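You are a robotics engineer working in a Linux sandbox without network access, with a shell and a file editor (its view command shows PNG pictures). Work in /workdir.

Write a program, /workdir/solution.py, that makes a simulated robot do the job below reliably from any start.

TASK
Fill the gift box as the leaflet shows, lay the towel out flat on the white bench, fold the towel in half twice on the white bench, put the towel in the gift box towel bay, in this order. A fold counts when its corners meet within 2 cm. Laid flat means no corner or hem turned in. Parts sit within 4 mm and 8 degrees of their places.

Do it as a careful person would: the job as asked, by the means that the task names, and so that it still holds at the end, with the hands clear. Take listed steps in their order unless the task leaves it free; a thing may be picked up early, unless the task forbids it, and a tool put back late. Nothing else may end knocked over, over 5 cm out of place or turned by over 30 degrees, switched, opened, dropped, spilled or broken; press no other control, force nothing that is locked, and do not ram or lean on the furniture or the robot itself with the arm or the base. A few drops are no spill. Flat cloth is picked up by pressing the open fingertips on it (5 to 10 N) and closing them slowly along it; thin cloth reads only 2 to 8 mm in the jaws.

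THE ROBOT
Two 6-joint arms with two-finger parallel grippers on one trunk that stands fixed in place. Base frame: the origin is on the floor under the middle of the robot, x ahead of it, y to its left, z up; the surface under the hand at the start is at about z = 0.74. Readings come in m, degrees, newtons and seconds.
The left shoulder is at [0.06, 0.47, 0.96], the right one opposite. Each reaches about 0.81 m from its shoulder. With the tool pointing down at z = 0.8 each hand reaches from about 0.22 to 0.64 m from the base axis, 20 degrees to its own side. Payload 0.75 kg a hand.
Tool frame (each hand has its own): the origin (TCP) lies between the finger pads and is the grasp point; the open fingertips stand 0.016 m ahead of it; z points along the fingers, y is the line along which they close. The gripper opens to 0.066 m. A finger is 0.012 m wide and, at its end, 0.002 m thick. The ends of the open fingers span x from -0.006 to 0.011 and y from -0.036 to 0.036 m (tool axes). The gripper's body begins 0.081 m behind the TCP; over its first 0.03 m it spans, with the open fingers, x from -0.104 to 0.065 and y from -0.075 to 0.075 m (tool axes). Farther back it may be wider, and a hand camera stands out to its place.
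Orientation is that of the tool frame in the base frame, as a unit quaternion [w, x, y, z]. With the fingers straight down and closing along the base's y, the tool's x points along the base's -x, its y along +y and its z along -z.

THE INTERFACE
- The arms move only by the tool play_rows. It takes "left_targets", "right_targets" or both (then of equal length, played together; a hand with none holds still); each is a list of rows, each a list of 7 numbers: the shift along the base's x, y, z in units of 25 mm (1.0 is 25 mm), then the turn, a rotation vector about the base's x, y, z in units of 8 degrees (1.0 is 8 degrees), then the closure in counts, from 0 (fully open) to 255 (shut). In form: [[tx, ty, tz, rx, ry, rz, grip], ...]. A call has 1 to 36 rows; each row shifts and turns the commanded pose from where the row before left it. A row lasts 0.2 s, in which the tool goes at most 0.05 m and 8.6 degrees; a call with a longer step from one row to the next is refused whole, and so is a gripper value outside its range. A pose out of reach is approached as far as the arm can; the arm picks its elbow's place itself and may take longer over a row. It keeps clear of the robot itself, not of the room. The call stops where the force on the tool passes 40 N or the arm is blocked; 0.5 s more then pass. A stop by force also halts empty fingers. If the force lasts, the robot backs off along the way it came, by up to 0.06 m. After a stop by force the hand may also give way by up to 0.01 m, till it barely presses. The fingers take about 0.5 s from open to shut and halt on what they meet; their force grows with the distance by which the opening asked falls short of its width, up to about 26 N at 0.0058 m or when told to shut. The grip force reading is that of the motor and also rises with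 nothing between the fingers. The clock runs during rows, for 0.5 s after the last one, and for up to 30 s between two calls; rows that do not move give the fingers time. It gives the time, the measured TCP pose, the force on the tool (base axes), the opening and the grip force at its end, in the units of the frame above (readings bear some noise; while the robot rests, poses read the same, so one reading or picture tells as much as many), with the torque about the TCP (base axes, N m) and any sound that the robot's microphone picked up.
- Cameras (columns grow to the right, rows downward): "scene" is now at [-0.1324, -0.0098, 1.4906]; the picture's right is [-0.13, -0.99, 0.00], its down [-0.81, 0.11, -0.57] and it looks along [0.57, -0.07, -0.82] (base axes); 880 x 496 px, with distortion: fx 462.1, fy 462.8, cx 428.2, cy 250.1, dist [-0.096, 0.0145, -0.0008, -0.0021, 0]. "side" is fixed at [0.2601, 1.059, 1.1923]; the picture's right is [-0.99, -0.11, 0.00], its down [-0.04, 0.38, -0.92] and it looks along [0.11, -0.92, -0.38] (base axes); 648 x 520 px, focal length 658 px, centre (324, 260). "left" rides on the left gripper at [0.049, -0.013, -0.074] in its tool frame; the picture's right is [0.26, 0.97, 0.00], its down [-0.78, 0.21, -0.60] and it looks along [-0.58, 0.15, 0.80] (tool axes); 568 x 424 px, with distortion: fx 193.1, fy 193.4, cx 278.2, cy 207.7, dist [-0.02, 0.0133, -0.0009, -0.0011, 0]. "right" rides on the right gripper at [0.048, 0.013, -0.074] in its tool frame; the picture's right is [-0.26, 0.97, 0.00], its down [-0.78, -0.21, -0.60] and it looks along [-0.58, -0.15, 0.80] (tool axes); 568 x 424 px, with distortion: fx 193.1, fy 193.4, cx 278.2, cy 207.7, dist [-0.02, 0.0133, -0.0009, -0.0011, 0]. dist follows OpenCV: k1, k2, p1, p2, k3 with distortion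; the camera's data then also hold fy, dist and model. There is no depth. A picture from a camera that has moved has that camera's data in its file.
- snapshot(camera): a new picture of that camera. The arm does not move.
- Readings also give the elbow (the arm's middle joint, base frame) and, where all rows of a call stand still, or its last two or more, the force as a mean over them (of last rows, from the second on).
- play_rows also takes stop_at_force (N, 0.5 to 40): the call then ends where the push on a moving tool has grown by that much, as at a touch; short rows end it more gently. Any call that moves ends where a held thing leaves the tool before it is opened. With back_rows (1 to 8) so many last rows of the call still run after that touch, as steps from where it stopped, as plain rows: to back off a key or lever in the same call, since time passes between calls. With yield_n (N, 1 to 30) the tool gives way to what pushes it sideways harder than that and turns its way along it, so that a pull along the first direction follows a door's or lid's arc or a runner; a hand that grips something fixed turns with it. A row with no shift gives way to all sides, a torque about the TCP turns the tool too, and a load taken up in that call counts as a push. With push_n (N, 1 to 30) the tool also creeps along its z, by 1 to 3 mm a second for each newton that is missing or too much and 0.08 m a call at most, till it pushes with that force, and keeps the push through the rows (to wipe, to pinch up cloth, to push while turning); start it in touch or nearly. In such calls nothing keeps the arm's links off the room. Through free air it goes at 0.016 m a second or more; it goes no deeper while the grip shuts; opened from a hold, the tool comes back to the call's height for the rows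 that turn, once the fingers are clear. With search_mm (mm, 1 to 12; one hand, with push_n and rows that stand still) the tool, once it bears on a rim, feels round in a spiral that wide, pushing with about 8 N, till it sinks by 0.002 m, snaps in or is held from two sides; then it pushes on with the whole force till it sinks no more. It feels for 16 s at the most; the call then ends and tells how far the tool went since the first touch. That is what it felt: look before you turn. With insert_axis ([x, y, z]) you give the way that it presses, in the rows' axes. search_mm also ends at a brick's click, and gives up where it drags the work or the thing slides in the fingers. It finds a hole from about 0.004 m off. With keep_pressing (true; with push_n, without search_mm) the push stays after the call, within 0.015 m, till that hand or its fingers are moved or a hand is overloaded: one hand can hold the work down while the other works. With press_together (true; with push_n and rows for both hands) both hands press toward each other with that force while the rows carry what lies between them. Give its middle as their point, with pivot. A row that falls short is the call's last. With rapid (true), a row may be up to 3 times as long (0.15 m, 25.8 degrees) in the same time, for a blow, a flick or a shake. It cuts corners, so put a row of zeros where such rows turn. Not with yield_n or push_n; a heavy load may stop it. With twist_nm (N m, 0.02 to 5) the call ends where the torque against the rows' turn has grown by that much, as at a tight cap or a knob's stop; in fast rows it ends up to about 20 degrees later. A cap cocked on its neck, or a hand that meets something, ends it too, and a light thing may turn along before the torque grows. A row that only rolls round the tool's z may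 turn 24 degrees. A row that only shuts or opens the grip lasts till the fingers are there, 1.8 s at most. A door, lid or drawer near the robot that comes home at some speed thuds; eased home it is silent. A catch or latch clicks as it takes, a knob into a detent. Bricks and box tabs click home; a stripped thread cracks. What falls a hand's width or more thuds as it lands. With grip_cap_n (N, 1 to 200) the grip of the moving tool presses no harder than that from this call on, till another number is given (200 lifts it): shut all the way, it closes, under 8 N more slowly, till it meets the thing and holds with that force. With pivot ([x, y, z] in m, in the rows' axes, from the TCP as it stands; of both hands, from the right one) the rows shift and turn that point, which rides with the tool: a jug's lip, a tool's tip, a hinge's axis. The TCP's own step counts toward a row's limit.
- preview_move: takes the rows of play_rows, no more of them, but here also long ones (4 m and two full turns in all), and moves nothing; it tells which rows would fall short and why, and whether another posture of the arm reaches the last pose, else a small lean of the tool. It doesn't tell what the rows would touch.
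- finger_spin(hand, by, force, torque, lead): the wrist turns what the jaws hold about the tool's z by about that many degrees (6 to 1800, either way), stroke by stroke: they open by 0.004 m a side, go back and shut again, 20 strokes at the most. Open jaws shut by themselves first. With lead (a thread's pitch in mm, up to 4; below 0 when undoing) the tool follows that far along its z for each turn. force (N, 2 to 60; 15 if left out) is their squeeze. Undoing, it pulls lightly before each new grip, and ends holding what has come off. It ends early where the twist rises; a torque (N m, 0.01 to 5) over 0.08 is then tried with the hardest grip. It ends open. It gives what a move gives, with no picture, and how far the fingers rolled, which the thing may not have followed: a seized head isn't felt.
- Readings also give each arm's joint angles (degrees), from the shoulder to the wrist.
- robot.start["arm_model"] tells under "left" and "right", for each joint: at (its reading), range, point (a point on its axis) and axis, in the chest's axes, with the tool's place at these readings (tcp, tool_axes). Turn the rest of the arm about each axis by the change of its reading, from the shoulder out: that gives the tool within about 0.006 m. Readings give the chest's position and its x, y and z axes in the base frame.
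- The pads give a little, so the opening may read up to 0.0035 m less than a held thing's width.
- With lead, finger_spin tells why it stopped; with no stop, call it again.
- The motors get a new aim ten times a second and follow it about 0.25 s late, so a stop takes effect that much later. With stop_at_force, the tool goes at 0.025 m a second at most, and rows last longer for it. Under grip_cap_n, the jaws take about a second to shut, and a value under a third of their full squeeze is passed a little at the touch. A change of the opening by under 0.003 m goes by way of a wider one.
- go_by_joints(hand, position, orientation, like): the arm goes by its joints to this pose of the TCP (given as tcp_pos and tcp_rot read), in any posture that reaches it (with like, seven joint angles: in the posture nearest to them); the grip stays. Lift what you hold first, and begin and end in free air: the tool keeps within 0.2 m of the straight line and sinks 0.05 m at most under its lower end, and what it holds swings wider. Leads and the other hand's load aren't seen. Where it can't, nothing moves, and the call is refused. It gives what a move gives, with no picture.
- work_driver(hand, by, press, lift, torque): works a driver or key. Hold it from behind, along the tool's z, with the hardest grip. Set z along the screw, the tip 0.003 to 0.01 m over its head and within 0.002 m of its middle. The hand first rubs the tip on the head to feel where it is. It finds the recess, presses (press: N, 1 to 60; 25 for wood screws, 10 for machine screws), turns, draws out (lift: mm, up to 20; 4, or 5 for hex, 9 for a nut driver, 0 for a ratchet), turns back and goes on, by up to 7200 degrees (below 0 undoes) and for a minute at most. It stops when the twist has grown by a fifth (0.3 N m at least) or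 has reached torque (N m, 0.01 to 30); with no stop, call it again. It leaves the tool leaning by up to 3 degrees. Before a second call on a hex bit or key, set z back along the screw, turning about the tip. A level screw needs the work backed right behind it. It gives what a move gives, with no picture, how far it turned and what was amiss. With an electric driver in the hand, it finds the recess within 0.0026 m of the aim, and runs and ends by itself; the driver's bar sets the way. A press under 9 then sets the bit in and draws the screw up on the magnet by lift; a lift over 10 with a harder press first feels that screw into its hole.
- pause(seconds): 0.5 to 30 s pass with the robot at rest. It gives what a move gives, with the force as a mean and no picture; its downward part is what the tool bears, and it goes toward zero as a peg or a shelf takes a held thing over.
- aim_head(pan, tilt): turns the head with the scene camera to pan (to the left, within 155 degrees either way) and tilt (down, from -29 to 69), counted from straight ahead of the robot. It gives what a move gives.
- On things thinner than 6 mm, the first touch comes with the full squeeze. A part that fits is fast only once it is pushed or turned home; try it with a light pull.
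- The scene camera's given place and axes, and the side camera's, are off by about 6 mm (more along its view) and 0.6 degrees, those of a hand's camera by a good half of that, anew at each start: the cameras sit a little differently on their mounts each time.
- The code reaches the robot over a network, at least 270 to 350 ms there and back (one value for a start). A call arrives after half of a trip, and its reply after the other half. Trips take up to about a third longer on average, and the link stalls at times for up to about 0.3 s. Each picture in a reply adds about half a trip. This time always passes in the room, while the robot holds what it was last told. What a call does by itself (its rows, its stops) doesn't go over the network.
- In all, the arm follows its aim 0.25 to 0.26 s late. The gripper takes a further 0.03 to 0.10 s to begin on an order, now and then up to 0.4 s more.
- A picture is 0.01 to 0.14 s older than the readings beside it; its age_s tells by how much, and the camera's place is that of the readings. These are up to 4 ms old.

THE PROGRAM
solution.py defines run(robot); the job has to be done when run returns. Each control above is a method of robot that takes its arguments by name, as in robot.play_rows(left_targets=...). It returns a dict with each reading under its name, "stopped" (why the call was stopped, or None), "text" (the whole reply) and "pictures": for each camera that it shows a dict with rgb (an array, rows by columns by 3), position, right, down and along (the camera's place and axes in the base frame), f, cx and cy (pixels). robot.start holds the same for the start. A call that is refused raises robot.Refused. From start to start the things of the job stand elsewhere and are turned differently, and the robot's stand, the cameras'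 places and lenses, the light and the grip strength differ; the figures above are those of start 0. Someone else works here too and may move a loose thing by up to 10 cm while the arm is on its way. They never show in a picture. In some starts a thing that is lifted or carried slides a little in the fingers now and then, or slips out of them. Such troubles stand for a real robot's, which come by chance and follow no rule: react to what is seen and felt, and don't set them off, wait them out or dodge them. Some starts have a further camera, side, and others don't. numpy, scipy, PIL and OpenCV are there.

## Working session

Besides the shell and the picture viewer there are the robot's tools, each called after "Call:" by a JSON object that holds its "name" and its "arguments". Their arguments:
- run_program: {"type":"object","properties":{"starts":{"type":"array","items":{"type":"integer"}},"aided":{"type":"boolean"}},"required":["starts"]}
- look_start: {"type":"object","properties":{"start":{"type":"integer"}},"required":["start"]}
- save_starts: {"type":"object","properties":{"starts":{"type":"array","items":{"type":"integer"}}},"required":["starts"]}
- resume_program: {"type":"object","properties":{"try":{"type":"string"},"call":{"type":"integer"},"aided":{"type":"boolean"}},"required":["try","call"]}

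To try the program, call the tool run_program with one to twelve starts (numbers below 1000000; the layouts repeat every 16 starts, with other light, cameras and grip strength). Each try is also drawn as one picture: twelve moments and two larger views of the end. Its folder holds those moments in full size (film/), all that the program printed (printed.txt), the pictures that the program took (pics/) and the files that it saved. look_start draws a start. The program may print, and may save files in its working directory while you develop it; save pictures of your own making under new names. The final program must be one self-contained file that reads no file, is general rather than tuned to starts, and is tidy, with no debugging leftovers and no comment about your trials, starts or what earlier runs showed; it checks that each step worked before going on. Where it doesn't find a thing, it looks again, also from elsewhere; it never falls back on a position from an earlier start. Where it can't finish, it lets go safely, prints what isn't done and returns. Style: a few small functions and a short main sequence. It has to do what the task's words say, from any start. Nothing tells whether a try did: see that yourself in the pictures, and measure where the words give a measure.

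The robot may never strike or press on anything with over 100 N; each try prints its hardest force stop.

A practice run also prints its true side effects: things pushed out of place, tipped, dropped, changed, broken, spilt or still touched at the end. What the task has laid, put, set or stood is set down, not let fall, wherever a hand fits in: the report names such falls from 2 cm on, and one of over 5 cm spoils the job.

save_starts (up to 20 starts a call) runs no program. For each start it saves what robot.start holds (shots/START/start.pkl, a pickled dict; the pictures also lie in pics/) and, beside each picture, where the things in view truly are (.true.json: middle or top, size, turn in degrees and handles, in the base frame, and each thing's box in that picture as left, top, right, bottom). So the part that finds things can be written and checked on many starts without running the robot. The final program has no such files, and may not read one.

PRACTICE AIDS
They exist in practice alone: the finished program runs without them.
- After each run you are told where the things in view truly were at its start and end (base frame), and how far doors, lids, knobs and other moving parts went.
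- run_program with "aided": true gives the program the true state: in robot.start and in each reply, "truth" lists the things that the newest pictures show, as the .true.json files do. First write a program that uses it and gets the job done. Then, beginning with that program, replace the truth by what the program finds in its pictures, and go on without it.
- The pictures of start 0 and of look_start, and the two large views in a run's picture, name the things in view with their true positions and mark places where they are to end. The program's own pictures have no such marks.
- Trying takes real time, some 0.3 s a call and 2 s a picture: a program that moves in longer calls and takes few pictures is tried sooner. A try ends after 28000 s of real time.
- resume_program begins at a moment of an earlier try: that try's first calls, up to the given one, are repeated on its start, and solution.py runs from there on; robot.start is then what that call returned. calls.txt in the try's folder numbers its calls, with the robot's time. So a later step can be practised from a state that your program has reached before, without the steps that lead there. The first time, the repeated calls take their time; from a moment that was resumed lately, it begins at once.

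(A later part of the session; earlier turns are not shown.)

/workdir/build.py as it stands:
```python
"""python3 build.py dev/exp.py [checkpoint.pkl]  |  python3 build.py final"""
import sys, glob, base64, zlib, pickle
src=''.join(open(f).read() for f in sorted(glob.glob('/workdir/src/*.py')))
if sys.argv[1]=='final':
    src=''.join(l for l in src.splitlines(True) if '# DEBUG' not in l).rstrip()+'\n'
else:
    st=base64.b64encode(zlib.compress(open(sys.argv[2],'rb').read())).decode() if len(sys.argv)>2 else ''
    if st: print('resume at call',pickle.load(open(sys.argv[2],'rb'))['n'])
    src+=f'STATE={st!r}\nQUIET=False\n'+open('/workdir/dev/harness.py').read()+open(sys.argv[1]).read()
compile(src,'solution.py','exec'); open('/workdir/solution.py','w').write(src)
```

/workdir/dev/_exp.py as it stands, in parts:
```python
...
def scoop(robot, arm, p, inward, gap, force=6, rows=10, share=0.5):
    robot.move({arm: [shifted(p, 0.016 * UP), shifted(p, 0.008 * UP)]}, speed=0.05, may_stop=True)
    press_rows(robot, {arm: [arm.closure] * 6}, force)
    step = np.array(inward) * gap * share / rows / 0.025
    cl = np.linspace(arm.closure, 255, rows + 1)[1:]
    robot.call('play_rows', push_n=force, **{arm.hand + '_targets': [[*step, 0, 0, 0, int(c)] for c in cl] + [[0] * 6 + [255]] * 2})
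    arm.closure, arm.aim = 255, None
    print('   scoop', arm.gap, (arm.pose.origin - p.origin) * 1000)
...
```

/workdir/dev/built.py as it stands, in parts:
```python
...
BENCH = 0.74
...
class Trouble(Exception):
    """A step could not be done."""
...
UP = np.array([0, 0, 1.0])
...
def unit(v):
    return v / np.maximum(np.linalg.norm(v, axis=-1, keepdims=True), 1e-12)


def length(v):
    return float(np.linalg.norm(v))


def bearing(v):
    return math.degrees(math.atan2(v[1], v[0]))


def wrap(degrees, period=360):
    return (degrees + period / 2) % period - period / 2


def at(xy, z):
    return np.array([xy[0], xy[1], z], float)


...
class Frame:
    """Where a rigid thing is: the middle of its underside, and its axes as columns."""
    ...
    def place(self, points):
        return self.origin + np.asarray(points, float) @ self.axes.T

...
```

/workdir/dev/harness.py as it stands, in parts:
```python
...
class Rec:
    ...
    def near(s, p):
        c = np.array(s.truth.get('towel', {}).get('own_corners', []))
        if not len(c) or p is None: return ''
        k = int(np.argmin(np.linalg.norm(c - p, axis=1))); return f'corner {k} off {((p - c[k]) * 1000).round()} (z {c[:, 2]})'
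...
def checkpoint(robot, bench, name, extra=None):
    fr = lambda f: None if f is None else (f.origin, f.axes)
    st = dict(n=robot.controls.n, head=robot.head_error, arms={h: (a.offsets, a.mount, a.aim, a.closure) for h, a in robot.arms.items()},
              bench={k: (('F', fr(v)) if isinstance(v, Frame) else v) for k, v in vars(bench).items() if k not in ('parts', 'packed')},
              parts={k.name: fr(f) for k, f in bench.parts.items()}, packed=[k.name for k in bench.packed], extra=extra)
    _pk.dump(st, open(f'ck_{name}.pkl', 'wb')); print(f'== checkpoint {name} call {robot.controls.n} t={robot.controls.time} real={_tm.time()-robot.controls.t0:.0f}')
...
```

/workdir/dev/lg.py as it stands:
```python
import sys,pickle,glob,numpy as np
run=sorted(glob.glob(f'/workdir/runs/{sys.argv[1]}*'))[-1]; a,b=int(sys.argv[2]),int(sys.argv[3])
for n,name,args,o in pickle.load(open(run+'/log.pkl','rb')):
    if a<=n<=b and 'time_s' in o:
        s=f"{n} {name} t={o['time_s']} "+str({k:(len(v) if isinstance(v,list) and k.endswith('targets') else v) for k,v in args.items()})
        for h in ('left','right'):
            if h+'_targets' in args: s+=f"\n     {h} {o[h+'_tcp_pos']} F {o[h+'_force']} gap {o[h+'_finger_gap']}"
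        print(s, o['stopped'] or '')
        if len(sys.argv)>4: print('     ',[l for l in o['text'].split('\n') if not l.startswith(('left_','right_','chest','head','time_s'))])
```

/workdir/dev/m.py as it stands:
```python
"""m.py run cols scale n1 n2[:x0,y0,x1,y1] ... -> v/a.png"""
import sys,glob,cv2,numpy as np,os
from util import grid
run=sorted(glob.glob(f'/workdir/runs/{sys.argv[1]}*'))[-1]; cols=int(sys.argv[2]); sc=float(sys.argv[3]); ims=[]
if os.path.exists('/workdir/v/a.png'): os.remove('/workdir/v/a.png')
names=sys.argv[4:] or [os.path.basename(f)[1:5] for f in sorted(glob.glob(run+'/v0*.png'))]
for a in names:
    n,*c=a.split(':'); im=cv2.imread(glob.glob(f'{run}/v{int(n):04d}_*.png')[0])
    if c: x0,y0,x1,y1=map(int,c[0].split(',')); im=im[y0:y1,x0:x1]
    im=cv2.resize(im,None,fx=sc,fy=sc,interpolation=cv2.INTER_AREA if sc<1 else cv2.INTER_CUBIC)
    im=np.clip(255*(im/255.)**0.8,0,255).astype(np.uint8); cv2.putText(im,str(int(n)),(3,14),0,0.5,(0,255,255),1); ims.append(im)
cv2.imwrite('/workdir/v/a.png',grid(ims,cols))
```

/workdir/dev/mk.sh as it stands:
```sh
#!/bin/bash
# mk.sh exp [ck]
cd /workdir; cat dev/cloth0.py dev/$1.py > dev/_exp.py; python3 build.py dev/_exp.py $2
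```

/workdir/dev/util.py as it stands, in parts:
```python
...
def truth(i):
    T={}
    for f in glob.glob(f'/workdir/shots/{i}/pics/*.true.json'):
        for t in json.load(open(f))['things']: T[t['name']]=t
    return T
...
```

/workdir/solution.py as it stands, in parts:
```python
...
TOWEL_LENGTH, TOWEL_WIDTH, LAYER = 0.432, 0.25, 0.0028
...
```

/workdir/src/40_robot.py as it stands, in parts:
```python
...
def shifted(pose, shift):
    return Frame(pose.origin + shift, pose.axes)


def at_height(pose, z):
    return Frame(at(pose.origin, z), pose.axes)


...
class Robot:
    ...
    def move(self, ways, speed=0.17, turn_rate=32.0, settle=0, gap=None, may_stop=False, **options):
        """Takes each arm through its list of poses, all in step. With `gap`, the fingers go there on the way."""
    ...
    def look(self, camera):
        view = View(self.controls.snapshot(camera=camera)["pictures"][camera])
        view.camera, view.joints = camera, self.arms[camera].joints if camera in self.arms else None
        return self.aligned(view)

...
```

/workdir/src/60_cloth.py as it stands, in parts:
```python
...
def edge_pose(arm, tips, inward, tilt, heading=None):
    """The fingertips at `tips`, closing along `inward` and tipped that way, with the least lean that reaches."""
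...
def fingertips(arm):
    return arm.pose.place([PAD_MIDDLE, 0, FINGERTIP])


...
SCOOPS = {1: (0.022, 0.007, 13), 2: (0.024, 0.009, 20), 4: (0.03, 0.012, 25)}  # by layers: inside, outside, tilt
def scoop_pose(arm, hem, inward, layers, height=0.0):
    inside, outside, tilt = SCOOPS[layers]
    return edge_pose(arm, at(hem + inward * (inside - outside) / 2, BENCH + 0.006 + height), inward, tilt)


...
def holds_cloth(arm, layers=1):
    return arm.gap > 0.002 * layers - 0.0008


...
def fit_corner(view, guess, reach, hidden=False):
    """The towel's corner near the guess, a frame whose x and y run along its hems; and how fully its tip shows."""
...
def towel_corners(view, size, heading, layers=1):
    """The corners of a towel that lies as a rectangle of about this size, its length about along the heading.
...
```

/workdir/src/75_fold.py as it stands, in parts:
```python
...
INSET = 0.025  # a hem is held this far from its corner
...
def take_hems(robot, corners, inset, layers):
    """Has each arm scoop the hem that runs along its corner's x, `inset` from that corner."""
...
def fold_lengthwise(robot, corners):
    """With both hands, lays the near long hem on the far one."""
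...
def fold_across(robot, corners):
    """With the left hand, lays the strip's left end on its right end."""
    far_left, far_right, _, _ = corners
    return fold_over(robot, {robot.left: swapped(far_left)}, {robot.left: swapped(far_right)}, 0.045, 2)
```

```bash
cd /workdir && cat dev/e_t5.py; echo -----; cat dev/e_t6.py; echo ----; cat dev/e_t7.py; echo ----; cat dev/e_t10.py; echo ----; cat dev/e_t11.py; echo ---; cat dev/e_t12.py; echo ---; cat dev/e_items.py
cp dev/cloth0.py dev/cloth_old.py
cat > dev/cloth0.py <<'EOF'
def tw(robot, cam='scene'):
    v = robot.look(cam); t = robot.controls.truth.get('towel', {})
    print('   towel', np.array(t.get('own_corners', [])).round(3).tolist(), t.get('lies_open'), 'gaps', robot.left.gap, robot.right.gap)
    return np.array(t.get('own_corners', []))
def pairs(c):
    return 'pairs ' + str({f'{i}{j}': ((c[i] - c[j]) * 1000).round().tolist() for i in range(len(c)) for j in range(i) if np.linalg.norm(c[i] - c[j]) < 0.1})
EOF
cat > dev/e_f8.py <<'EOF'
def experiment(robot, bench, extra):
    L, R = robot.left, robot.right
    v = robot.look('scene'); print(np.array(robot.controls.truth['towel']['own_corners']))
    corners, ok = towel_corners(v, (TOWEL_LENGTH, TOWEL_WIDTH), -90); print(ok)
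    fold_lengthwise(robot, corners)
    robot.look('left'); print(pairs(tw(robot, 'right')))
    robot.move({L: [shifted(L.pose, [-0.1, 0.15, 0.08])], R: [shifted(R.pose, [-0.15, -0.25, 0.15])]})
    checkpoint(robot, bench, 'fold1', extra)
    v = robot.look('scene')
    corners, ok = towel_corners(v, (TOWEL_LENGTH, TOWEL_WIDTH / 2), -90, 2); print(ok)
    fold_across(robot, corners)
    print(pairs(tw(robot, 'left')))
    robot.move({L: [shifted(L.pose, [-0.1, 0.4, 0.15])]})
    checkpoint(robot, bench, 'fold2', extra)
    print(pairs(tw(robot)))
EOF
dev/mk.sh e_f8 runs/034_start0/ck_flat.pkl
```

```text
def experiment(robot, bench, extra):
    L, R = robot.left, robot.right
    arm = take_heap(robot, bench); home = bench.tray
    spot = np.array([bench.front + 0.15, 0.0])
    h = arm.azimuth(spot)
    robot.move({arm: [fingertips_at(arm.pose.origin, h, 25, 1.08), fingertips_at(spot, h, 25, 1.08), fingertips_at(spot, h, 15, BENCH + 0.04)]}, speed=0.12)
    robot.grip([arm], FULL_GAP)
    robot.move({arm: [shifted(arm.pose, 0.1 * UP)]})
    survey(robot, bench)
    goal = tray_siding(robot, bench); print(goal.origin, bench.front)
    slide_tray(robot, bench, goal)
    checkpoint(robot, bench, 'tray', (home.origin, home.axes))
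    arm = take_heap(robot, bench)
    other = L if arm is R else R
    robot.move({arm: [level_pose(arm, (0.42, 0.05, 1.1), 45), level_pose(arm, (0.42, 0.05, 1.3), 80)]}, speed=0.12, settle=2)
    tw(robot)
    checkpoint(robot, bench, 'hang', (home.origin, home.axes))
-----
def experiment(robot, bench, extra):
    L, R = robot.left, robot.right
    arm = take_heap(robot, bench)
    other = L if arm is R else R
    robot.move({arm: [steepest(arm, at(HANGING_PLACE, 1.1)), steepest(arm, at(HANGING_PLACE, 1.36))]}, speed=0.14, settle=4)
    checkpoint(robot, bench, 'hang', extra)
    take_lowest_tip(robot, arm, other)
    hand_over(robot, arm, other)
    checkpoint(robot, bench, 'hangA', extra)
    take_lowest_tip(robot, other, arm)
    checkpoint(robot, bench, 'diag', extra)
----
def experiment(robot, bench, extra):
    L, R = robot.left, robot.right
    def both(x, z, yl, yr, lean=20): return {L: Frame(np.array([x, yl, z]), tool(-60, lean)), R: Frame(np.array([x, yr, z]), tool(55, lean))}
    robot.move({L: [pointing(L, (0.36, 0.22, 1.12), 45)], R: [pointing(R, (0.36, -0.06, 1.2), 55)]}, speed=0.14)
    yl, yr = 0.42, -0.08
    robot.move({a: [p] for a, p in both(0.28, 1.08, yl, yr, 25).items()}, speed=0.12, settle=3)
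    tw(robot); robot.look('side'); print(L.force, R.force)
    W = [both(0.29, 1.03, yl, yr), both(0.35, 0.99, yl, yr), both(0.55, 0.80, yl, yr), both(0.56, 0.772, yl, yr)]
    robot.move({a: [w[a] for w in W] for a in (L, R)}, speed=0.12, settle=1)
    tw(robot)
    checkpoint(robot, bench, 'crown', extra)
    robot.grip([L], 0.04)
    robot.move({L: [shifted(L.pose, [0, 0.03, 0.02]), shifted(L.pose, [0, 0.05, 0.1])]})
    robot.park(L)
    tw(robot); robot.look('side')
    checkpoint(robot, bench, 'crown2', extra)
----
def experiment(robot, bench, extra):
    L, R = robot.left, robot.right
    print('front', bench.front)
    yl, yr = 0.40, -0.10
    def both(x, z, yl, yr, lean=20): return {L: Frame(np.array([x, yl, z]), tool(-60, lean)), R: Frame(np.array([x, yr, z]), tool(55, lean))}
    W = [both(0.5, 0.9, yl, yr, 25), both(0.28, 1.02, yl, yr, 25), both(0.26, 0.98, yl, yr), both(0.45, 0.80, yl, yr), both(0.47, 0.765, yl, yr)]
    robot.move({a: [w[a] for w in W] for a in (L, R)}, speed=0.14, settle=1)
    tw(robot)
    checkpoint(robot, bench, 'crown', extra)
    robot.grip([R], 0.04)
    robot.move({R: [shifted(R.pose, [0, -0.03, 0.02]), shifted(R.pose, [0, -0.05, 0.1])]})
    c = tw(robot)
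    e = unit(c[0, :2] - c[3, :2]); n = np.array([e[1], -e[0]]); h = bearing(n)
    p = fingertips_at(c[3, :2] + 0.045 * e + 0.014 * n + [0.0015, -0.003], h, 0); print(h, p.origin, R.reaches(p))
    checkpoint(robot, bench, 'crown2', extra)
    robot.travel(R, shifted(p, 0.05 * UP), BENCH + 0.12, gap=0.066, settle=1)
    tw(robot, 'right')
    pinch(robot, {R: p})
    robot.move({R: [shifted(R.pose, 0.04 * UP)]}, speed=0.06)
    if R.gap < 0.001: return
    yl, yr = 0.31, -0.05
    def both(x, z, lean=20): return {L: Frame(np.array([x, yl, z]), tool(-45, lean)), R: Frame(np.array([x, yr, z]), tool(10, lean))}
    robot.move({a: [p] for a, p in both(0.45, 1.05, 45).items()}, speed=0.12, settle=3)
    tw(robot); robot.look('side'); print(L.force, R.force)
    checkpoint(robot, bench, 'edge', extra)
----
def experiment(robot, bench, extra):
    L, R = robot.left, robot.right
    c = np.array([[0.462, 0.416, 0.765], [0.298, 0.276, 0.749], [0.497, -0.1, 0.746], [0.308, 0.028, 0.743]])
    e = unit(c[2, :2] - c[3, :2]); n = np.array([-e[1], e[0]]); h = bearing(n)
    p = fingertips_at(c[3, :2] + 0.045 * e + 0.016 * n + [0.0015, -0.003], h, 0); print(h, p.origin, R.reaches(p))
    robot.travel(R, shifted(p, 0.05 * UP), BENCH + 0.12, gap=0.066, settle=1)
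    pinch(robot, {R: p})
    robot.move({R: [shifted(R.pose, 0.04 * UP)]}, speed=0.06)
    tw(robot, 'right')
    if R.gap < 0.001: return
    yl, yr = 0.335, -0.075
    def both(x, z, lean=20): return {L: Frame(np.array([x, yl, z]), tool(-60, lean)), R: Frame(np.array([x, yr, z]), tool(65, lean))}
    robot.move({a: [p] for a, p in both(0.45, 1.05, 45).items()}, speed=0.12, settle=3)
    tw(robot); print(L.force, R.force)
    checkpoint(robot, bench, 'edge', extra)
    W = [both(0.53, 1.03, 45), both(0.51, 0.99, 40), both(0.30, 0.80), both(0.285, 0.772)]
    robot.move({a: [w[a] for w in W] for a in (L, R)}, speed=0.12, settle=1)
    tw(robot)
    checkpoint(robot, bench, 'laid', extra)
    robot.grip([L, R], 0.04, rows=3)
    robot.move({L: [shifted(L.pose, [-0.015, 0.015, 0.02]), shifted(L.pose, [-0.02, 0.03, 0.1])], R: [shifted(R.pose, [-0.015, -0.015, 0.02]), shifted(R.pose, [-0.02, -0.03, 0.1])]})
    robot.park()
    c = tw(robot); robot.look('side'); print(np.linalg.norm(c - np.roll(c, 1, 0), axis=1) * 1000)
    checkpoint(robot, bench, 'flat', extra)
---
def experiment(robot, bench, extra):
    L, R = robot.left, robot.right
    yl, yr = 0.335, -0.075
    def both(x, z, lean=20, dx=0.02): return {L: Frame(np.array([x, yl, z - 0.012]), tool(-45, lean)), R: Frame(np.array([x + dx, yr, z]), tool(50, lean))}
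    W = [both(0.59, 1.02, 55), both(0.59, 0.99, 50), both(0.49, 0.945, 40), both(0.30, 0.80), both(0.28, 0.772)]
    robot.move({a: [w[a] for w in W[:2]] for a in (L, R)}, speed=0.12, settle=1)
    tw(robot, 'side')
    robot.move({a: [w[a] for w in W[2:]] for a in (L, R)}, speed=0.15, settle=1)
    c = tw(robot); print(np.linalg.norm(c - np.roll(c, 1, 0), axis=1) * 1000)
    checkpoint(robot, bench, 'laid', extra)
    robot.grip([L, R], 0.04, rows=3)
    robot.move({L: [shifted(L.pose, [-0.015, 0.015, 0.02]), shifted(L.pose, [-0.02, 0.13, 0.1])], R: [shifted(R.pose, [-0.015, -0.015, 0.02]), shifted(R.pose, [-0.02, -0.13, 0.13])]})
    c = tw(robot); robot.look('side'); print(np.linalg.norm(c - np.roll(c, 1, 0), axis=1) * 1000)
    checkpoint(robot, bench, 'flat', extra)
---
def experiment(robot, bench, extra):
    if bench.box is None:
        robot.call('aim_head', **HEAD)
        calibrate(robot, bench)
        T = robot.controls.truth
        print('head', robot.head_error*[1000,1000,1000,1,1,1])
        for a in robot.arms.values(): print(a.hand, a.offsets, a.mount*[1000,1000,1000,1,1,1])
        if T:
            print('box err', (bench.box.origin[:2]-T['gift box']['centre'][:2])*1000, [((f.origin[:2]-T[k.name]['centre'][:2])*1000).round(1) for k, f in bench.parts.items()])
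        checkpoint(robot, bench, 'cal')
    for kind in LEAFLET:
        if kind not in bench.packed:
            pack_part(robot, bench, kind)
            checkpoint(robot, bench, 'p%d' % len(bench.packed))
    robot.park()
    checkpoint(robot, bench, 'items')
    robot.look('scene')
resume at call 228
```

Call:
{"name": "resume_program", "arguments": {"try": "034_start0", "call": 228, "aided": true}}

```text
start 0: the program ran to its end; ended at 526 s after 33 calls; force stops 0; side effects: gift tray was pushed out of place; gift towel is still touched; picture: runs/035_start0/film.png
truly, at the start (base frame, m): gift box middle [0.45, -0.369, 0.758], turned -173.0 degrees; shampoo bottle middle [0.556, 0.012, 0.781], turned -158.0 degrees; body wash bottle middle [0.474, -0.049, 0.781], turned 112.0 degrees; lotion bottle middle [0.564, -0.171, 0.781], turned 162.0 degrees; bath oil bottle middle [0.348, 0.114, 0.781], turned 98.0 degrees; bath salt jar middle [0.326, -0.02, 0.766], turned -52.0 degrees; hand cream jar middle [0.459, -0.162, 0.763], turned -168.0 degrees; candle tin middle [0.445, 0.122, 0.761], turned -161.0 degrees; towel middle [0.457, 0.279, 0.773], its own corners [[0.359, 0.289, 0.747], [0.447, 0.339, 0.747], [0.6, 0.235, 0.757], [0.488, 0.351, 0.798]], 23% lying open; white bench top [0.59, -0.08, 0.74], turned -90.0 degrees; gift box towel bay top [0.519, -0.36, 0.744], turned -173.0 degrees; towel tray middle [0.476, 0.334, 0.751], turned -75.0 degrees
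truly, at the end (base frame, m): gift box middle [0.451, -0.366, 0.758], turned -173.0 degrees; shampoo bottle middle [0.335, -0.476, 0.785], turned -163.0 degrees; body wash bottle middle [0.325, -0.414, 0.785], turned 78.0 degrees; lotion bottle middle [0.319, -0.353, 0.785], turned -154.0 degrees; bath oil bottle middle [0.311, -0.29, 0.785], turned 69.0 degrees; bath salt jar middle [0.399, -0.459, 0.77], turned -110.0 degrees; hand cream jar middle [0.388, -0.374, 0.767], turned 170.0 degrees; candle tin middle [0.379, -0.291, 0.765], turned -69.0 degrees; towel middle [0.506, -0.002, 0.752], its own corners [[0.541, -0.062, 0.781], [0.56, -0.052, 0.784], [0.578, -0.118, 0.743], [0.536, -0.118, 0.758]], 30% lying open; white bench top [0.59, -0.08, 0.74], turned -90.0 degrees; gift box towel bay top [0.52, -0.357, 0.744], turned -173.0 degrees; leaflet middle [0.797, -0.179, 0.873], turned -98.0 degrees
   [229 scene]
[[ 0.287  0.349  0.749]
 [ 0.538  0.347  0.743]
 [ 0.531 -0.088  0.744]
 [ 0.288 -0.065  0.743]]
  corners [([0.539, 0.347], 1.0), ([0.533, -0.09], 1.0), ([0.288, -0.067], 1.0), ([0.288, 0.346], 1.0)] 0
True
   [231 left]
  corner left [0. 1. 0.] 1.0 corner 0 off [ 1. -2. -7.] (z [0.749 0.743 0.744 0.743])
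   [232 right]
  corner right [0.209 1.989 0.   ] 1.0 corner 3 off [ 0. -0. -1.] (z [0.749 0.743 0.744 0.743])
  touch [(np.float64(2.1), np.float64(17.2)), (np.float64(4.5), np.float64(14.9))]
  scoop [('left', 0.0034), ('right', 0.0026)]
   [239 left]
  corner left [34.609  4.716  0.   ] 0.87 corner 1 off [-36.   8.  -1.] (z [0.809 0.743 0.744 0.801])
   [240 right]
  corner right [34.621 -3.373  0.   ] 0.98 corner 2 off [-40.  -2.  -2.] (z [0.809 0.743 0.744 0.801])
   [242 left]
  corner left [14.027  4.925  0.   ] 0.62 corner 1 off [-22.  13.  -1.] (z [0.778 0.743 0.744 0.772])
   [243 right]
  corner right [ 11.147 -10.037   0.   ] 0.51 corner 2 off [-29. -12.  -2.] (z [0.779 0.743 0.744 0.773])
   [247 left]
   [248 right]
   towel [[0.531, 0.331, 0.749], [0.554, 0.334, 0.743], [0.573, -0.099, 0.743], [0.528, -0.103, 0.761]] 0.57 gaps 0.0419 0.0414
pairs {'10': [23.0, 3.0, -6.0], '32': [-45.0, -4.0, 18.0]}
== checkpoint fold1 call 249 t=499.5 real=132
   [250 scene]
  corners [([0.555, 0.332], 1.0), ([0.576, -0.101], 1.0), ([0.431, -0.103], 1.0), ([0.429, 0.339], 1.0)] 0
True
   [252 left]
  corner left [ 1.083 -0.909  0.   ] 1.0 corner 1 off [ 2. -2.  1.] (z [0.749 0.743 0.743 0.761])
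  touch [(np.float64(3.3), np.float64(16.0))]
  scoop [('left', 0.0046)]
   [259 left]
  corner left [ 4.308 -1.2    0.   ] 1.0 corner 2 off [ 6. -3.  1.] (z [0.813 0.816 0.743 0.761])
   [261 left]
  corner left [  7.272 -13.119   0.   ] 1.0 corner 2 off [10.  3.  1.] (z [0.781 0.784 0.743 0.758])
n.py", line 1524, in fold_over
    robot.move({arm: [short_of_goal(arm, 0.01, 0.007 + 2 * layers * LAYER)] for arm in starts}, speed=0.05, settle=1)
  File "solution.py", line 1512, in short_of_goal
    return pose(arm, goals[arm].place([inset, 0, 0]) - back * way, height)
  File "solution.py", line 1509, in pose
    return edge_pose(arm, at(xy, BENCH + height), way, tilt * min(height / half + 0.4, 1), headings[arm])
  File "solution.py", line 1189, in edge_pose
    raise Trouble(f"the towel lies out of the {arm.hand} arm's reach")
<run_path>.Trouble: the towel lies out of the left arm's reach
end t=525.2 real=224
```

```bash
cd /workdir && python3 dev/m.py 035 4 0.62 239 240 242 243 247 248 250:130,30,698,454 261
```

```text
(no output)
```

View /workdir/v/a.png

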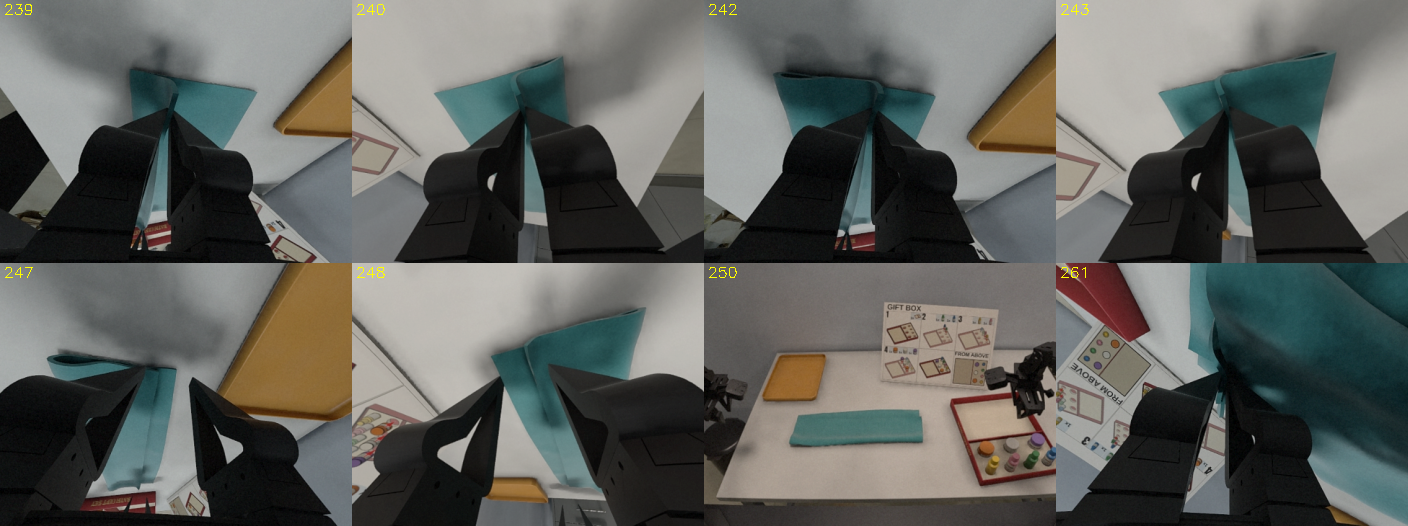

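```bash
cd /workdir && cat > dev/e_f9.py <<'EOF'
def experiment(robot, bench, extra):
    L, R = robot.left, robot.right
    v = robot.look('scene')
    corners, ok = towel_corners(v, (TOWEL_LENGTH, TOWEL_WIDTH), -90)
    far_left, far_right, near_right, near_left = corners
    starts = take_hems(robot, {L: near_left, R: near_right}, INSET, 1)
    checkpoint(robot, bench, 'held', extra)
    way = np.array([1., 0, 0]); H = {L: -90, R: 90}; Y = {a: fingertips(a)[1] for a in (L, R)}
    def pose(a, x, h): return edge_pose(a, np.array([x, Y[a], BENCH + h]), way, 5, H[a])
    def far(cam):
        robot.look(cam); c = np.array(robot.controls.truth['towel']['own_corners'])
        print('    far', c[1], c[2], 'held', c[0], c[3], 'tips', fingertips(L), fingertips(R))
        return {L: c[1][0], R: c[2][0]}
    paths = {'A': [(0.125, 0.108), (0.07, 0.10), (0.035, 0.07), (0.015, 0.04), (0.005, 0.012)],
             'B': [(0.125, 0.115), (0.07, 0.11), (0.025, 0.08), (0.008, 0.04), (0.0, 0.012)],
             'C': [(0.125, 0.108), (0.07, 0.08), (0.035, 0.045), (0.01, 0.012)]}
    for name, path in paths.items():
        print(name)
        robot.move({a: [pose(a, 0.3, 0.1), pose(a, 0.235, 0.1)] for a in (L, R)}, speed=0.1, settle=1)
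        f = far('left')
        robot.move({a: [pose(a, f[a] - b, h) for b, h in path[:-2]] for a in (L, R)}, speed=0.08, settle=1)
        far('right')
        robot.move({a: [pose(a, f[a] - b, h) for b, h in path[-2:]] for a in (L, R)}, speed=0.06, settle=1)
        far('left')
        robot.move({a: [pose(a, f[a] + 0.02, 0.012)] for a in (L, R)}, speed=0.04, settle=1)
        far('right')
        robot.move({a: [pose(a, f[a] - 0.07, 0.09)] for a in (L, R)}, speed=0.1)
EOF
dev/mk.sh e_f9 runs/034_start0/ck_flat.pkl
```

```text
resume at call 228
```

Call:
{"name": "resume_program", "arguments": {"try": "035_start0", "call": 228, "aided": true}}

```text
start 0: the program ran to its end; ended at 527 s after 35 calls; force stops 0; side effects: gift tray was pushed out of place; gift towel is still touched; picture: runs/036_start0/film.png
truly, at the start (base frame, m): gift box middle [0.45, -0.369, 0.758], turned -173.0 degrees; shampoo bottle middle [0.556, 0.012, 0.781], turned -158.0 degrees; body wash bottle middle [0.474, -0.049, 0.781], turned 112.0 degrees; lotion bottle middle [0.564, -0.171, 0.781], turned 162.0 degrees; bath oil bottle middle [0.348, 0.114, 0.781], turned 98.0 degrees; bath salt jar middle [0.326, -0.02, 0.766], turned -52.0 degrees; hand cream jar middle [0.459, -0.162, 0.763], turned -168.0 degrees; candle tin middle [0.445, 0.122, 0.761], turned -161.0 degrees; towel middle [0.457, 0.279, 0.773], its own corners [[0.359, 0.289, 0.747], [0.447, 0.339, 0.747], [0.6, 0.235, 0.757], [0.488, 0.351, 0.798]], 23% lying open; white bench top [0.59, -0.08, 0.74], turned -90.0 degrees; gift box towel bay top [0.519, -0.36, 0.744], turned -173.0 degrees; towel tray middle [0.476, 0.334, 0.751], turned -75.0 degrees
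truly, at the end (base frame, m): gift box middle [0.451, -0.366, 0.758], turned -173.0 degrees; shampoo bottle middle [0.335, -0.476, 0.785], turned -163.0 degrees; body wash bottle middle [0.325, -0.414, 0.785], turned 78.0 degrees; lotion bottle middle [0.319, -0.353, 0.785], turned -154.0 degrees; bath oil bottle middle [0.311, -0.29, 0.785], turned 69.0 degrees; bath salt jar middle [0.399, -0.459, 0.77], turned -110.0 degrees; hand cream jar middle [0.388, -0.374, 0.767], turned 170.0 degrees; candle tin middle [0.379, -0.291, 0.765], turned -69.0 degrees; towel middle [0.384, 0.139, 0.759], its own corners [[0.362, 0.349, 0.84], [0.466, 0.359, 0.743], [0.478, -0.078, 0.744], [0.377, -0.062, 0.835]], 62% lying open; white bench top [0.59, -0.08, 0.74], turned -90.0 degrees; gift box towel bay top [0.52, -0.357, 0.744], turned -173.0 degrees; towel tray middle [0.76, 0.386, 0.751], turned -90.0 degrees; leaflet middle [0.797, -0.179, 0.873], turned -98.0 degrees
   [229 scene]
  corners [([0.539, 0.347], 1.0), ([0.533, -0.09], 1.0), ([0.288, -0.067], 1.0), ([0.288, 0.346], 1.0)] 0
   [231 left]
  corner left [0.105 1.997 0.   ] 1.0 corner 0 off [ 1. -1. -7.] (z [0.749 0.743 0.744 0.743])
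   [232 right]
  corner right [0.209 1.989 0.   ] 1.0 corner 3 off [ 0. -0. -1.] (z [0.749 0.743 0.744 0.743])
  touch [(np.float64(2.0), np.float64(17.5)), (np.float64(4.5), np.float64(14.6))]
  scoop [('left', 0.0029), ('right', 0.003)]
== checkpoint held call 236 t=479.4 real=33
A
   [238 left]
    far [0.434 0.354 0.743] [ 0.449 -0.078  0.744] held [0.235 0.35  0.851] [ 0.238 -0.065  0.835] tips [0.237 0.328 0.839] [ 0.241 -0.048  0.836]
   [240 right]
    far [0.434 0.354 0.743] [ 0.449 -0.078  0.744] held [0.395 0.352 0.818] [ 0.416 -0.066  0.809] tips [0.397 0.329 0.807] [ 0.416 -0.049  0.806]
   [242 left]
    far [0.437 0.354 0.743] [ 0.455 -0.076  0.743] held [0.428 0.35  0.762] [ 0.446 -0.063  0.757] tips [0.429 0.327 0.751] [ 0.445 -0.045  0.752]
   [244 right]
    far [0.461 0.354 0.743] [ 0.479 -0.075  0.743] held [0.452 0.35  0.762] [ 0.469 -0.062  0.757] tips [0.453 0.327 0.751] [ 0.469 -0.044  0.752]
B
   [247 left]
    far [0.432 0.356 0.743] [ 0.442 -0.079  0.743] held [0.233 0.349 0.851] [ 0.235 -0.064  0.841] tips [0.235 0.327 0.84 ] [ 0.236 -0.046  0.837]
   [249 right]
    far [0.432 0.356 0.743] [ 0.442 -0.079  0.743] held [0.403 0.348 0.828] [ 0.416 -0.065  0.819] tips [0.405 0.325 0.817] [ 0.416 -0.047  0.815]
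   [251 left]
    far [0.432 0.356 0.743] [ 0.447 -0.077  0.744] held [0.431 0.349 0.762] [ 0.444 -0.061  0.758] tips [0.432 0.326 0.751] [ 0.444 -0.044  0.753]
   [253 right]
    far [0.45  0.356 0.743] [ 0.464 -0.075  0.744] held [0.449 0.35  0.762] [ 0.462 -0.06   0.758] tips [0.45  0.327 0.751] [ 0.461 -0.042  0.752]
C
   [256 left]
    far [0.434 0.359 0.743] [ 0.443 -0.078  0.744] held [0.233 0.348 0.852] [ 0.235 -0.063  0.843] tips [0.235 0.327 0.839] [ 0.236 -0.046  0.838]
   [258 right]
    far [0.434 0.359 0.743] [ 0.443 -0.078  0.744] held [0.361 0.35  0.83 ] [ 0.372 -0.064  0.823] tips [0.363 0.327 0.818] [ 0.372 -0.047  0.818]
   [260 left]
    far [0.44  0.358 0.743] [ 0.451 -0.076  0.745] held [0.421 0.349 0.762] [ 0.434 -0.06   0.759] tips [0.422 0.326 0.751] [ 0.433 -0.043  0.754]
   [262 right]
    far [0.47  0.357 0.743] [ 0.481 -0.076  0.745] held [0.452 0.348 0.762] [ 0.464 -0.06   0.759] tips [0.453 0.325 0.75 ] [ 0.463 -0.042  0.754]
end t=527.0 real=205
```

```bash
cd /workdir && python3 dev/m.py 036 4 0.62 238 240 242 244 247 249 251 253
```

```text
(no output)
```

View /workdir/v/a.png

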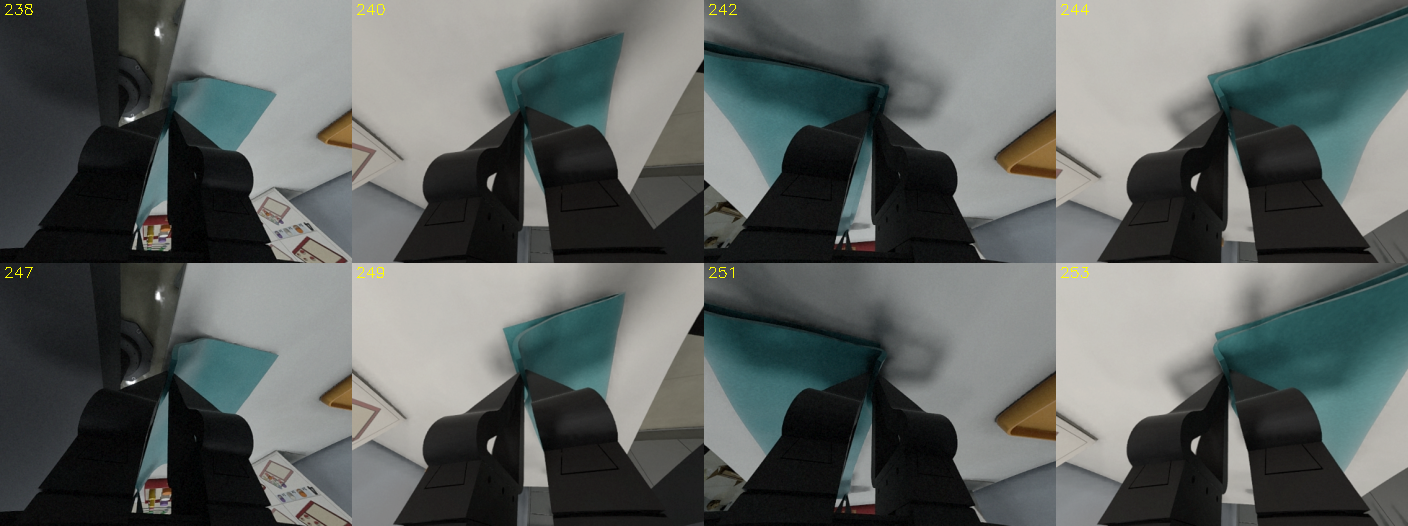

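```bash
cd /workdir && cat > src/75_fold.py <<'EOF'
# ---------------------------------------------------------------- folding

INSET = 0.025  # a hem is held this far from its corner
TRAIL = 0.8  # a lifted and drawn towel reaches this share of its length from the fingers
DESCENT = ((0.07, 0.105), (0.03, 0.075), (0.012, 0.04))  # of a folding hem: how far short of its goal, how high


def see_corner(robot, arm, guess, reach, hidden=lambda view: False):
    view = robot.look(arm.hand)
    corner, fill = fit_corner(view, guess, reach, hidden(view))
    print("  corner", arm.hand, (corner.origin - guess.origin) * 1000, round(float(fill), 2), robot.controls.near(corner.origin))  # DEBUG
    if fill < 0.5:
        raise Trouble("a corner of the towel is not where it was seen")
    return corner


def take_hems(robot, corners, inset, layers):
    """Has each arm scoop the hem that runs along its corner's x, `inset` from that corner."""
    def hems():
        return {arm: (corner.place([inset, 0, 0]), corner.axes[:, 1]) for arm, corner in corners.items()}

    for _ in range(3):
        hover = {arm: scoop_pose(arm, *hem, layers, 0.035) for arm, hem in hems().items()}
        level = max(BENCH + 0.1, *(arm.pose.origin[2] for arm in corners))
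        robot.move({arm: [at_height(pose, level), pose] for arm, pose in hover.items()}, settle=1,
                   gap=sum(SCOOPS[layers][:2]))
        corners = {arm: see_corner(robot, arm, corner, 0.02) for arm, corner in corners.items()}
        if scoop(robot, hems(), layers):
            return corners
        let_go(robot, {arm: -inward for arm, (_, inward) in hems().items()})
    raise Trouble("the fingers keep missing the towel's hem")


def let_go(robot, ways):
    """Opens the fingers, strokes each hem down the way given, and lifts the hands."""
    robot.move({arm: [shifted(arm.pose, 0.028 * way)] for arm, way in ways.items()}, speed=0.04, gap=0.036, may_stop=True)
    robot.move({arm: [shifted(arm.pose, 0.04 * UP)] for arm in ways}, speed=0.08, may_stop=True)


def fold_over(robot, starts, goals, inset, layers, pull):
    """Folds the towel so that the corner at each arm's start comes onto the corner at its goal.

    Their frames have x along the hem and y toward the fold. The towel is first drawn back by `pull`."""
    starts = take_hems(robot, starts, inset, layers)
    way = unit(sum(at(goals[arm].origin - starts[arm].origin, 0) for arm in starts))
    span = np.mean([length(goals[arm].origin - starts[arm].origin) for arm in starts])
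    headings = {arm: bearing(way) + 90 * np.sign(wrap(bearing(-arm.pose.axes[:, 0]) - bearing(way))) for arm in starts}

    def short_of_goals(*steps):
        return {arm: [edge_pose(arm, at(goal.place([inset, 0, 0]) - back * way, BENCH + height), way, 5, headings[arm])
                      for back, height in steps] for arm, goal in goals.items()}

    goals = {arm: shifted(goal, -pull * way) for arm, goal in goals.items()}
    robot.move(short_of_goals((0.9 * span - pull, 0.3 * span), (TRAIL * span, 0.4 * span)), speed=0.1, settle=1)
    if not all(holds_cloth(arm, layers) for arm in starts):
        raise Trouble("the towel slipped out of the fingers")
    if layers == 1:
        goals = {arm: see_corner(robot, arm, goal, 0.04) for arm, goal in goals.items()}
    else:
        goals = {arm: fit_corner(robot.look("scene"), goal, 0.04)[0] for arm, goal in goals.items()}
        print("  goal", [robot.controls.near(goal.origin) for goal in goals.values()])  # DEBUG
    top = [(span / 2, 0.45 * span), (0.28 * span, 0.41 * span)]
    robot.move(short_of_goals(*top, *[step for step in DESCENT if step[1] < 0.35 * span]), speed=0.08)
    robot.move(short_of_goals((0.007, 0.005 + 2 * layers * LAYER)), speed=0.05, settle=1)
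    print(pairs(tw(robot, "left")))  # DEBUG
    let_go(robot, dict.fromkeys(starts, way))
    return goals


def fold_lengthwise(robot, bench, corners):
    """With both hands, lays the near long hem on the far one."""
    far_left, far_right, near_right, near_left = corners
    starts = {robot.left: near_left, robot.right: near_right}
    goals = {robot.left: far_left, robot.right: far_right}
    crease = np.mean([corner.origin[0] for corner in corners])
    return fold_over(robot, starts, goals, INSET, 1, max(crease - max(bench.front + 0.03, 0.31), 0.01))


def swapped(corner):
    return Frame(corner.origin, corner.axes[:, [1, 0, 2]])


def fold_across(robot, corners):
    """With the left hand, lays the strip's left end on its right end."""
    far_left, far_right, _, _ = corners
    return fold_over(robot, {robot.left: swapped(far_left)}, {robot.left: swapped(far_right)}, 0.05, 2, 0.02)
EOF
sed -i 's/fold_lengthwise(robot, corners)/fold_lengthwise(robot, bench, corners)/' dev/e_f8.py
dev/mk.sh e_f8 runs/034_start0/ck_flat.pkl
```

```text
resume at call 228
```

Call:
{"name": "resume_program", "arguments": {"try": "036_start0", "call": 228, "aided": true}}

```text
start 0: the program ran to its end; ended at 526 s after 31 calls; force stops 0; side effects: gift tray was pushed out of place; gift towel is still touched; picture: runs/037_start0/film.png
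truly, at the start (base frame, m): gift box middle [0.45, -0.369, 0.758], turned -173.0 degrees; shampoo bottle middle [0.556, 0.012, 0.781], turned -158.0 degrees; body wash bottle middle [0.474, -0.049, 0.781], turned 112.0 degrees; lotion bottle middle [0.564, -0.171, 0.781], turned 162.0 degrees; bath oil bottle middle [0.348, 0.114, 0.781], turned 98.0 degrees; bath salt jar middle [0.326, -0.02, 0.766], turned -52.0 degrees; hand cream jar middle [0.459, -0.162, 0.763], turned -168.0 degrees; candle tin middle [0.445, 0.122, 0.761], turned -161.0 degrees; towel middle [0.457, 0.279, 0.773], its own corners [[0.359, 0.289, 0.747], [0.447, 0.339, 0.747], [0.6, 0.235, 0.757], [0.488, 0.351, 0.798]], 23% lying open; white bench top [0.59, -0.08, 0.74], turned -90.0 degrees; gift box towel bay top [0.519, -0.36, 0.744], turned -173.0 degrees; towel tray middle [0.476, 0.334, 0.751], turned -75.0 degrees
truly, at the end (base frame, m): gift box middle [0.451, -0.366, 0.758], turned -173.0 degrees; shampoo bottle middle [0.335, -0.476, 0.785], turned -163.0 degrees; body wash bottle middle [0.325, -0.414, 0.785], turned 78.0 degrees; lotion bottle middle [0.319, -0.353, 0.785], turned -154.0 degrees; bath oil bottle middle [0.311, -0.29, 0.785], turned 69.0 degrees; bath salt jar middle [0.399, -0.459, 0.77], turned -110.0 degrees; hand cream jar middle [0.388, -0.374, 0.767], turned 170.0 degrees; candle tin middle [0.379, -0.291, 0.765], turned -69.0 degrees; towel middle [0.396, -0.003, 0.753], its own corners [[0.428, -0.094, 0.798], [0.405, -0.094, 0.763], [0.433, -0.101, 0.742], [0.449, -0.106, 0.767]], 27% lying open; white bench top [0.59, -0.08, 0.74], turned -90.0 degrees; gift box towel bay top [0.52, -0.357, 0.744], turned -173.0 degrees; leaflet middle [0.797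, -0.179, 0.873], turned -98.0 degrees
288 -0.065  0.743]]
  corners [([0.539, 0.347], 1.0), ([0.533, -0.09], 1.0), ([0.288, -0.067], 1.0), ([0.288, 0.346], 1.0)] 0
True
   [231 left]
  corner left [0.105 1.997 0.   ] 1.0 corner 0 off [ 1. -1. -7.] (z [0.749 0.743 0.744 0.743])
   [232 right]
  corner right [-0.362  4.107  0.   ] 1.0 corner 3 off [-0.  2. -1.] (z [0.749 0.743 0.744 0.743])
  touch [(np.float64(2.0), np.float64(13.6)), (np.float64(4.6), np.float64(15.5))]
  scoop [('left', 0.0026), ('right', 0.0037)]
   [238 left]
  corner left [ 6.572 -8.355  0.   ] 1.0 corner 1 off [ 4.  0. -1.] (z [0.852 0.743 0.744 0.842])
   [239 right]
  corner right [-2.512 -4.764  0.   ] 1.0 corner 2 off [ 4. -1. -2.] (z [0.852 0.743 0.744 0.842])
   [242 left]
   towel [[0.436, 0.34, 0.764], [0.439, 0.343, 0.742], [0.426, -0.088, 0.743], [0.417, -0.083, 0.758]] 0.47 gaps 0.0026 0.0035
pairs {'10': [3.0, 3.0, -22.0], '32': [-9.0, 5.0, 15.0]}
   [245 left]
   [246 right]
   towel [[0.487, 0.329, 0.743], [0.451, 0.344, 0.743], [0.433, -0.091, 0.743], [0.453, -0.096, 0.763]] 0.55 gaps 0.0355 0.0355
pairs {'10': [-36.0, 15.0, 0.0], '32': [20.0, -5.0, 20.0]}
== checkpoint fold1 call 247 t=498.3 real=104
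   [248 scene]
  corners [([0.487, 0.333], 0.99), ([0.463, -0.1], 1.0), ([0.324, -0.092], 1.0), ([0.353, 0.352], 1.0)] 48
True
   [250 left]
  corner left [ 4.524 -9.62   0.   ] 1.0 corner 0 off [ 4. -5.  1.] (z [0.743 0.743 0.743 0.763])
  touch [(np.float64(3.2), np.float64(15.1))]
  scoop [('left', 0.0043)]
   [256 scene]
  goal ['corner 3 off [ 11.  -3. -20.] (z [0.924 0.912 0.743 0.764])']
   [259 left]
   towel [[0.428, -0.094, 0.798], [0.405, -0.094, 0.763], [0.433, -0.101, 0.742], [0.449, -0.106, 0.767]] 0.27 gaps 0.0045 0.0355
pairs {'10': [-23.0, 0.0, -35.0], '20': [5.0, -7.0, -56.0], '21': [28.0, -7.0, -21.0], '30': [21.0, -12.0, -31.0], '31': [44.0, -12.0, 4.0], '32': [16.0, -5.0, 25.0]}
ross(robot, corners)
  File "solution.py", line 1537, in fold_across
    return fold_over(robot, {robot.left: swapped(far_left)}, {robot.left: swapped(far_right)}, 0.05, 2, 0.02)
  File "solution.py", line 1517, in fold_over
    let_go(robot, dict.fromkeys(starts, way))
  File "solution.py", line 1487, in let_go
    robot.move({arm: [shifted(arm.pose, 0.028 * way)] for arm, way in ways.items()}, speed=0.04, gap=0.036, may_stop=True)
  File "solution.py", line 672, in move
    raise Trouble(f"a pose is out of the {arm.hand} arm's reach")
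<run_path>.Trouble: a pose is out of the left arm's reach
end t=524.8 real=185
```

```bash
cd /workdir && python3 dev/m.py 037 3 0.8 242 245 246 248:130,30,698,454 256:130,30,698,454 259; python3 dev/lg.py 037 241 244
```

```text
241 play_rows t=489.7 {'left_targets': 5, 'right_targets': 5}
     left [0.434, 0.3161, 0.7649] F [-8.8, 0.3, 6.2] gap 0.0026
     right [0.4228, -0.061, 0.7646] F [-10.3, -9.2, 6.9] gap 0.0035 
243 play_rows t=492.4 {'left_targets': 5, 'right_targets': 5}
     left [0.4635, 0.3153, 0.7636] F [-9.0, 2.6, 5.0] gap 0.0358
     right [0.4509, -0.0638, 0.7647] F [-12.8, -11.6, 5.3] gap 0.0358 
244 play_rows t=494.1 {'left_targets': 4, 'right_targets': 4}
     left [0.4638, 0.3161, 0.8022] F [-0.9, -0.7, -6.0] gap 0.0355
     right [0.4526, -0.0688, 0.8005] F [-0.2, 0.6, -6.2] gap 0.0355 
```

View /workdir/v/a.png

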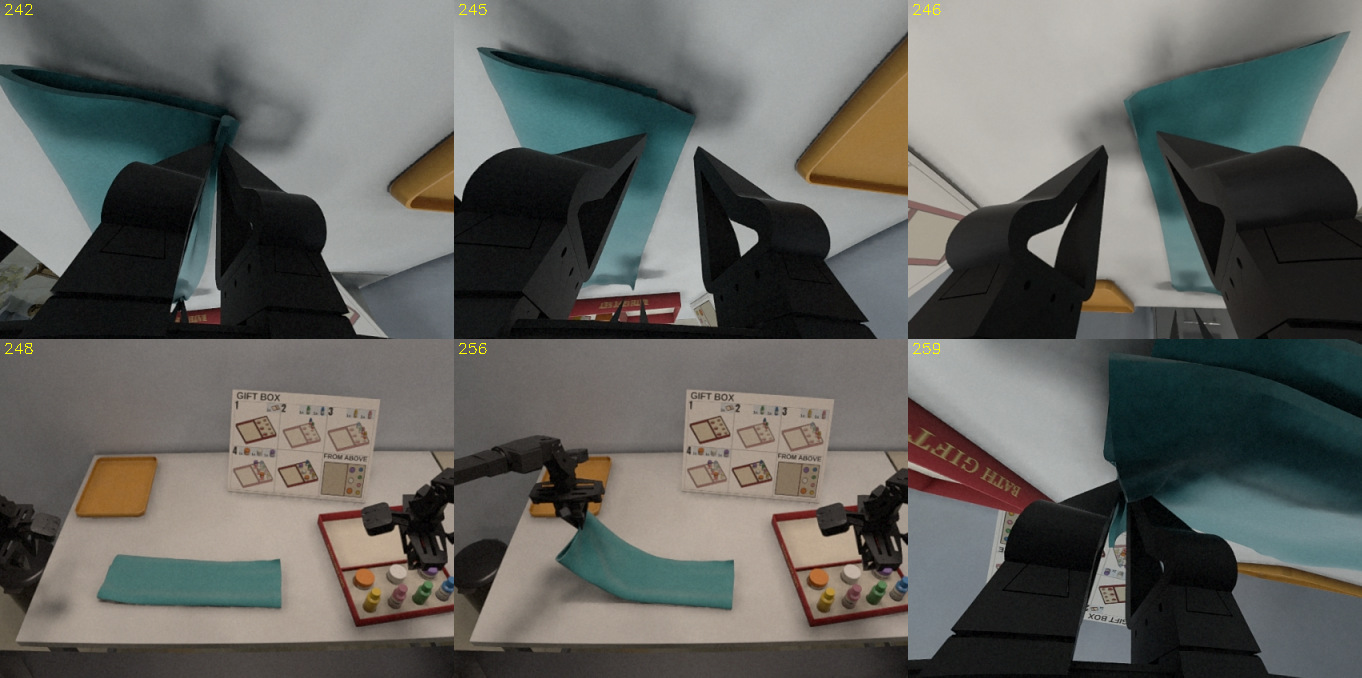

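```bash
cd /workdir && for d in runs/003_start* runs/004*; do echo $d $(stat -c %y $d/printed.txt | cut -c12-19) $(ls -l --time-style=full-iso $d/pics | awk 'NR==2{print $7}' | cut -c1-8) $(tail -n 1 $d/printed.txt | cut -c1-60) ; done; tail -n 3 runs/004*/printed.txt | cut -c1-100; ls runs/037_start0; nproc; cat runs/037_start0/calls.txt | tail -n 5
```

```text
runs/003_start0 11:40:29 00:00:00
runs/003_start1 11:40:58 00:00:00
runs/003_start10 11:40:56 00:00:00
runs/003_start11 11:40:27 00:00:00
runs/003_start2 11:40:22 00:00:00
runs/003_start3 11:40:58 00:00:00
runs/003_start4 11:40:26 00:00:00
runs/003_start5 11:40:54 00:00:00
runs/003_start6 11:40:26 00:00:00
runs/003_start7 11:40:26 00:00:00
runs/003_start8 11:40:53 00:00:00
runs/003_start9 11:40:56 00:00:00
runs/004_start0 11:43:25 00:00:00
runs/004_start5 11:43:24 00:00:00
runs/004_start6 11:43:30 00:00:00
==> runs/004_start0/printed.txt <==

==> runs/004_start5/printed.txt <==

==> runs/004_start6/printed.txt <==
calls.txt
ck_fold1.pkl
film
film.png
log.pkl
pics
printed.txt
solution.py
v0229_scene.png
v0231_left.png
v0232_right.png
v0238_left.png
v0239_right.png
v0242_left.png
v0245_left.png
v0246_right.png
v0248_scene.png
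v0250_left.png
v0256_scene.png
v0259_left.png
views.pkl
2
255 516.0 s play_rows
256 516.4 s snapshot
257 522.9 s play_rows
258 524.8 s play_rows
259 525.2 s snapshot
```

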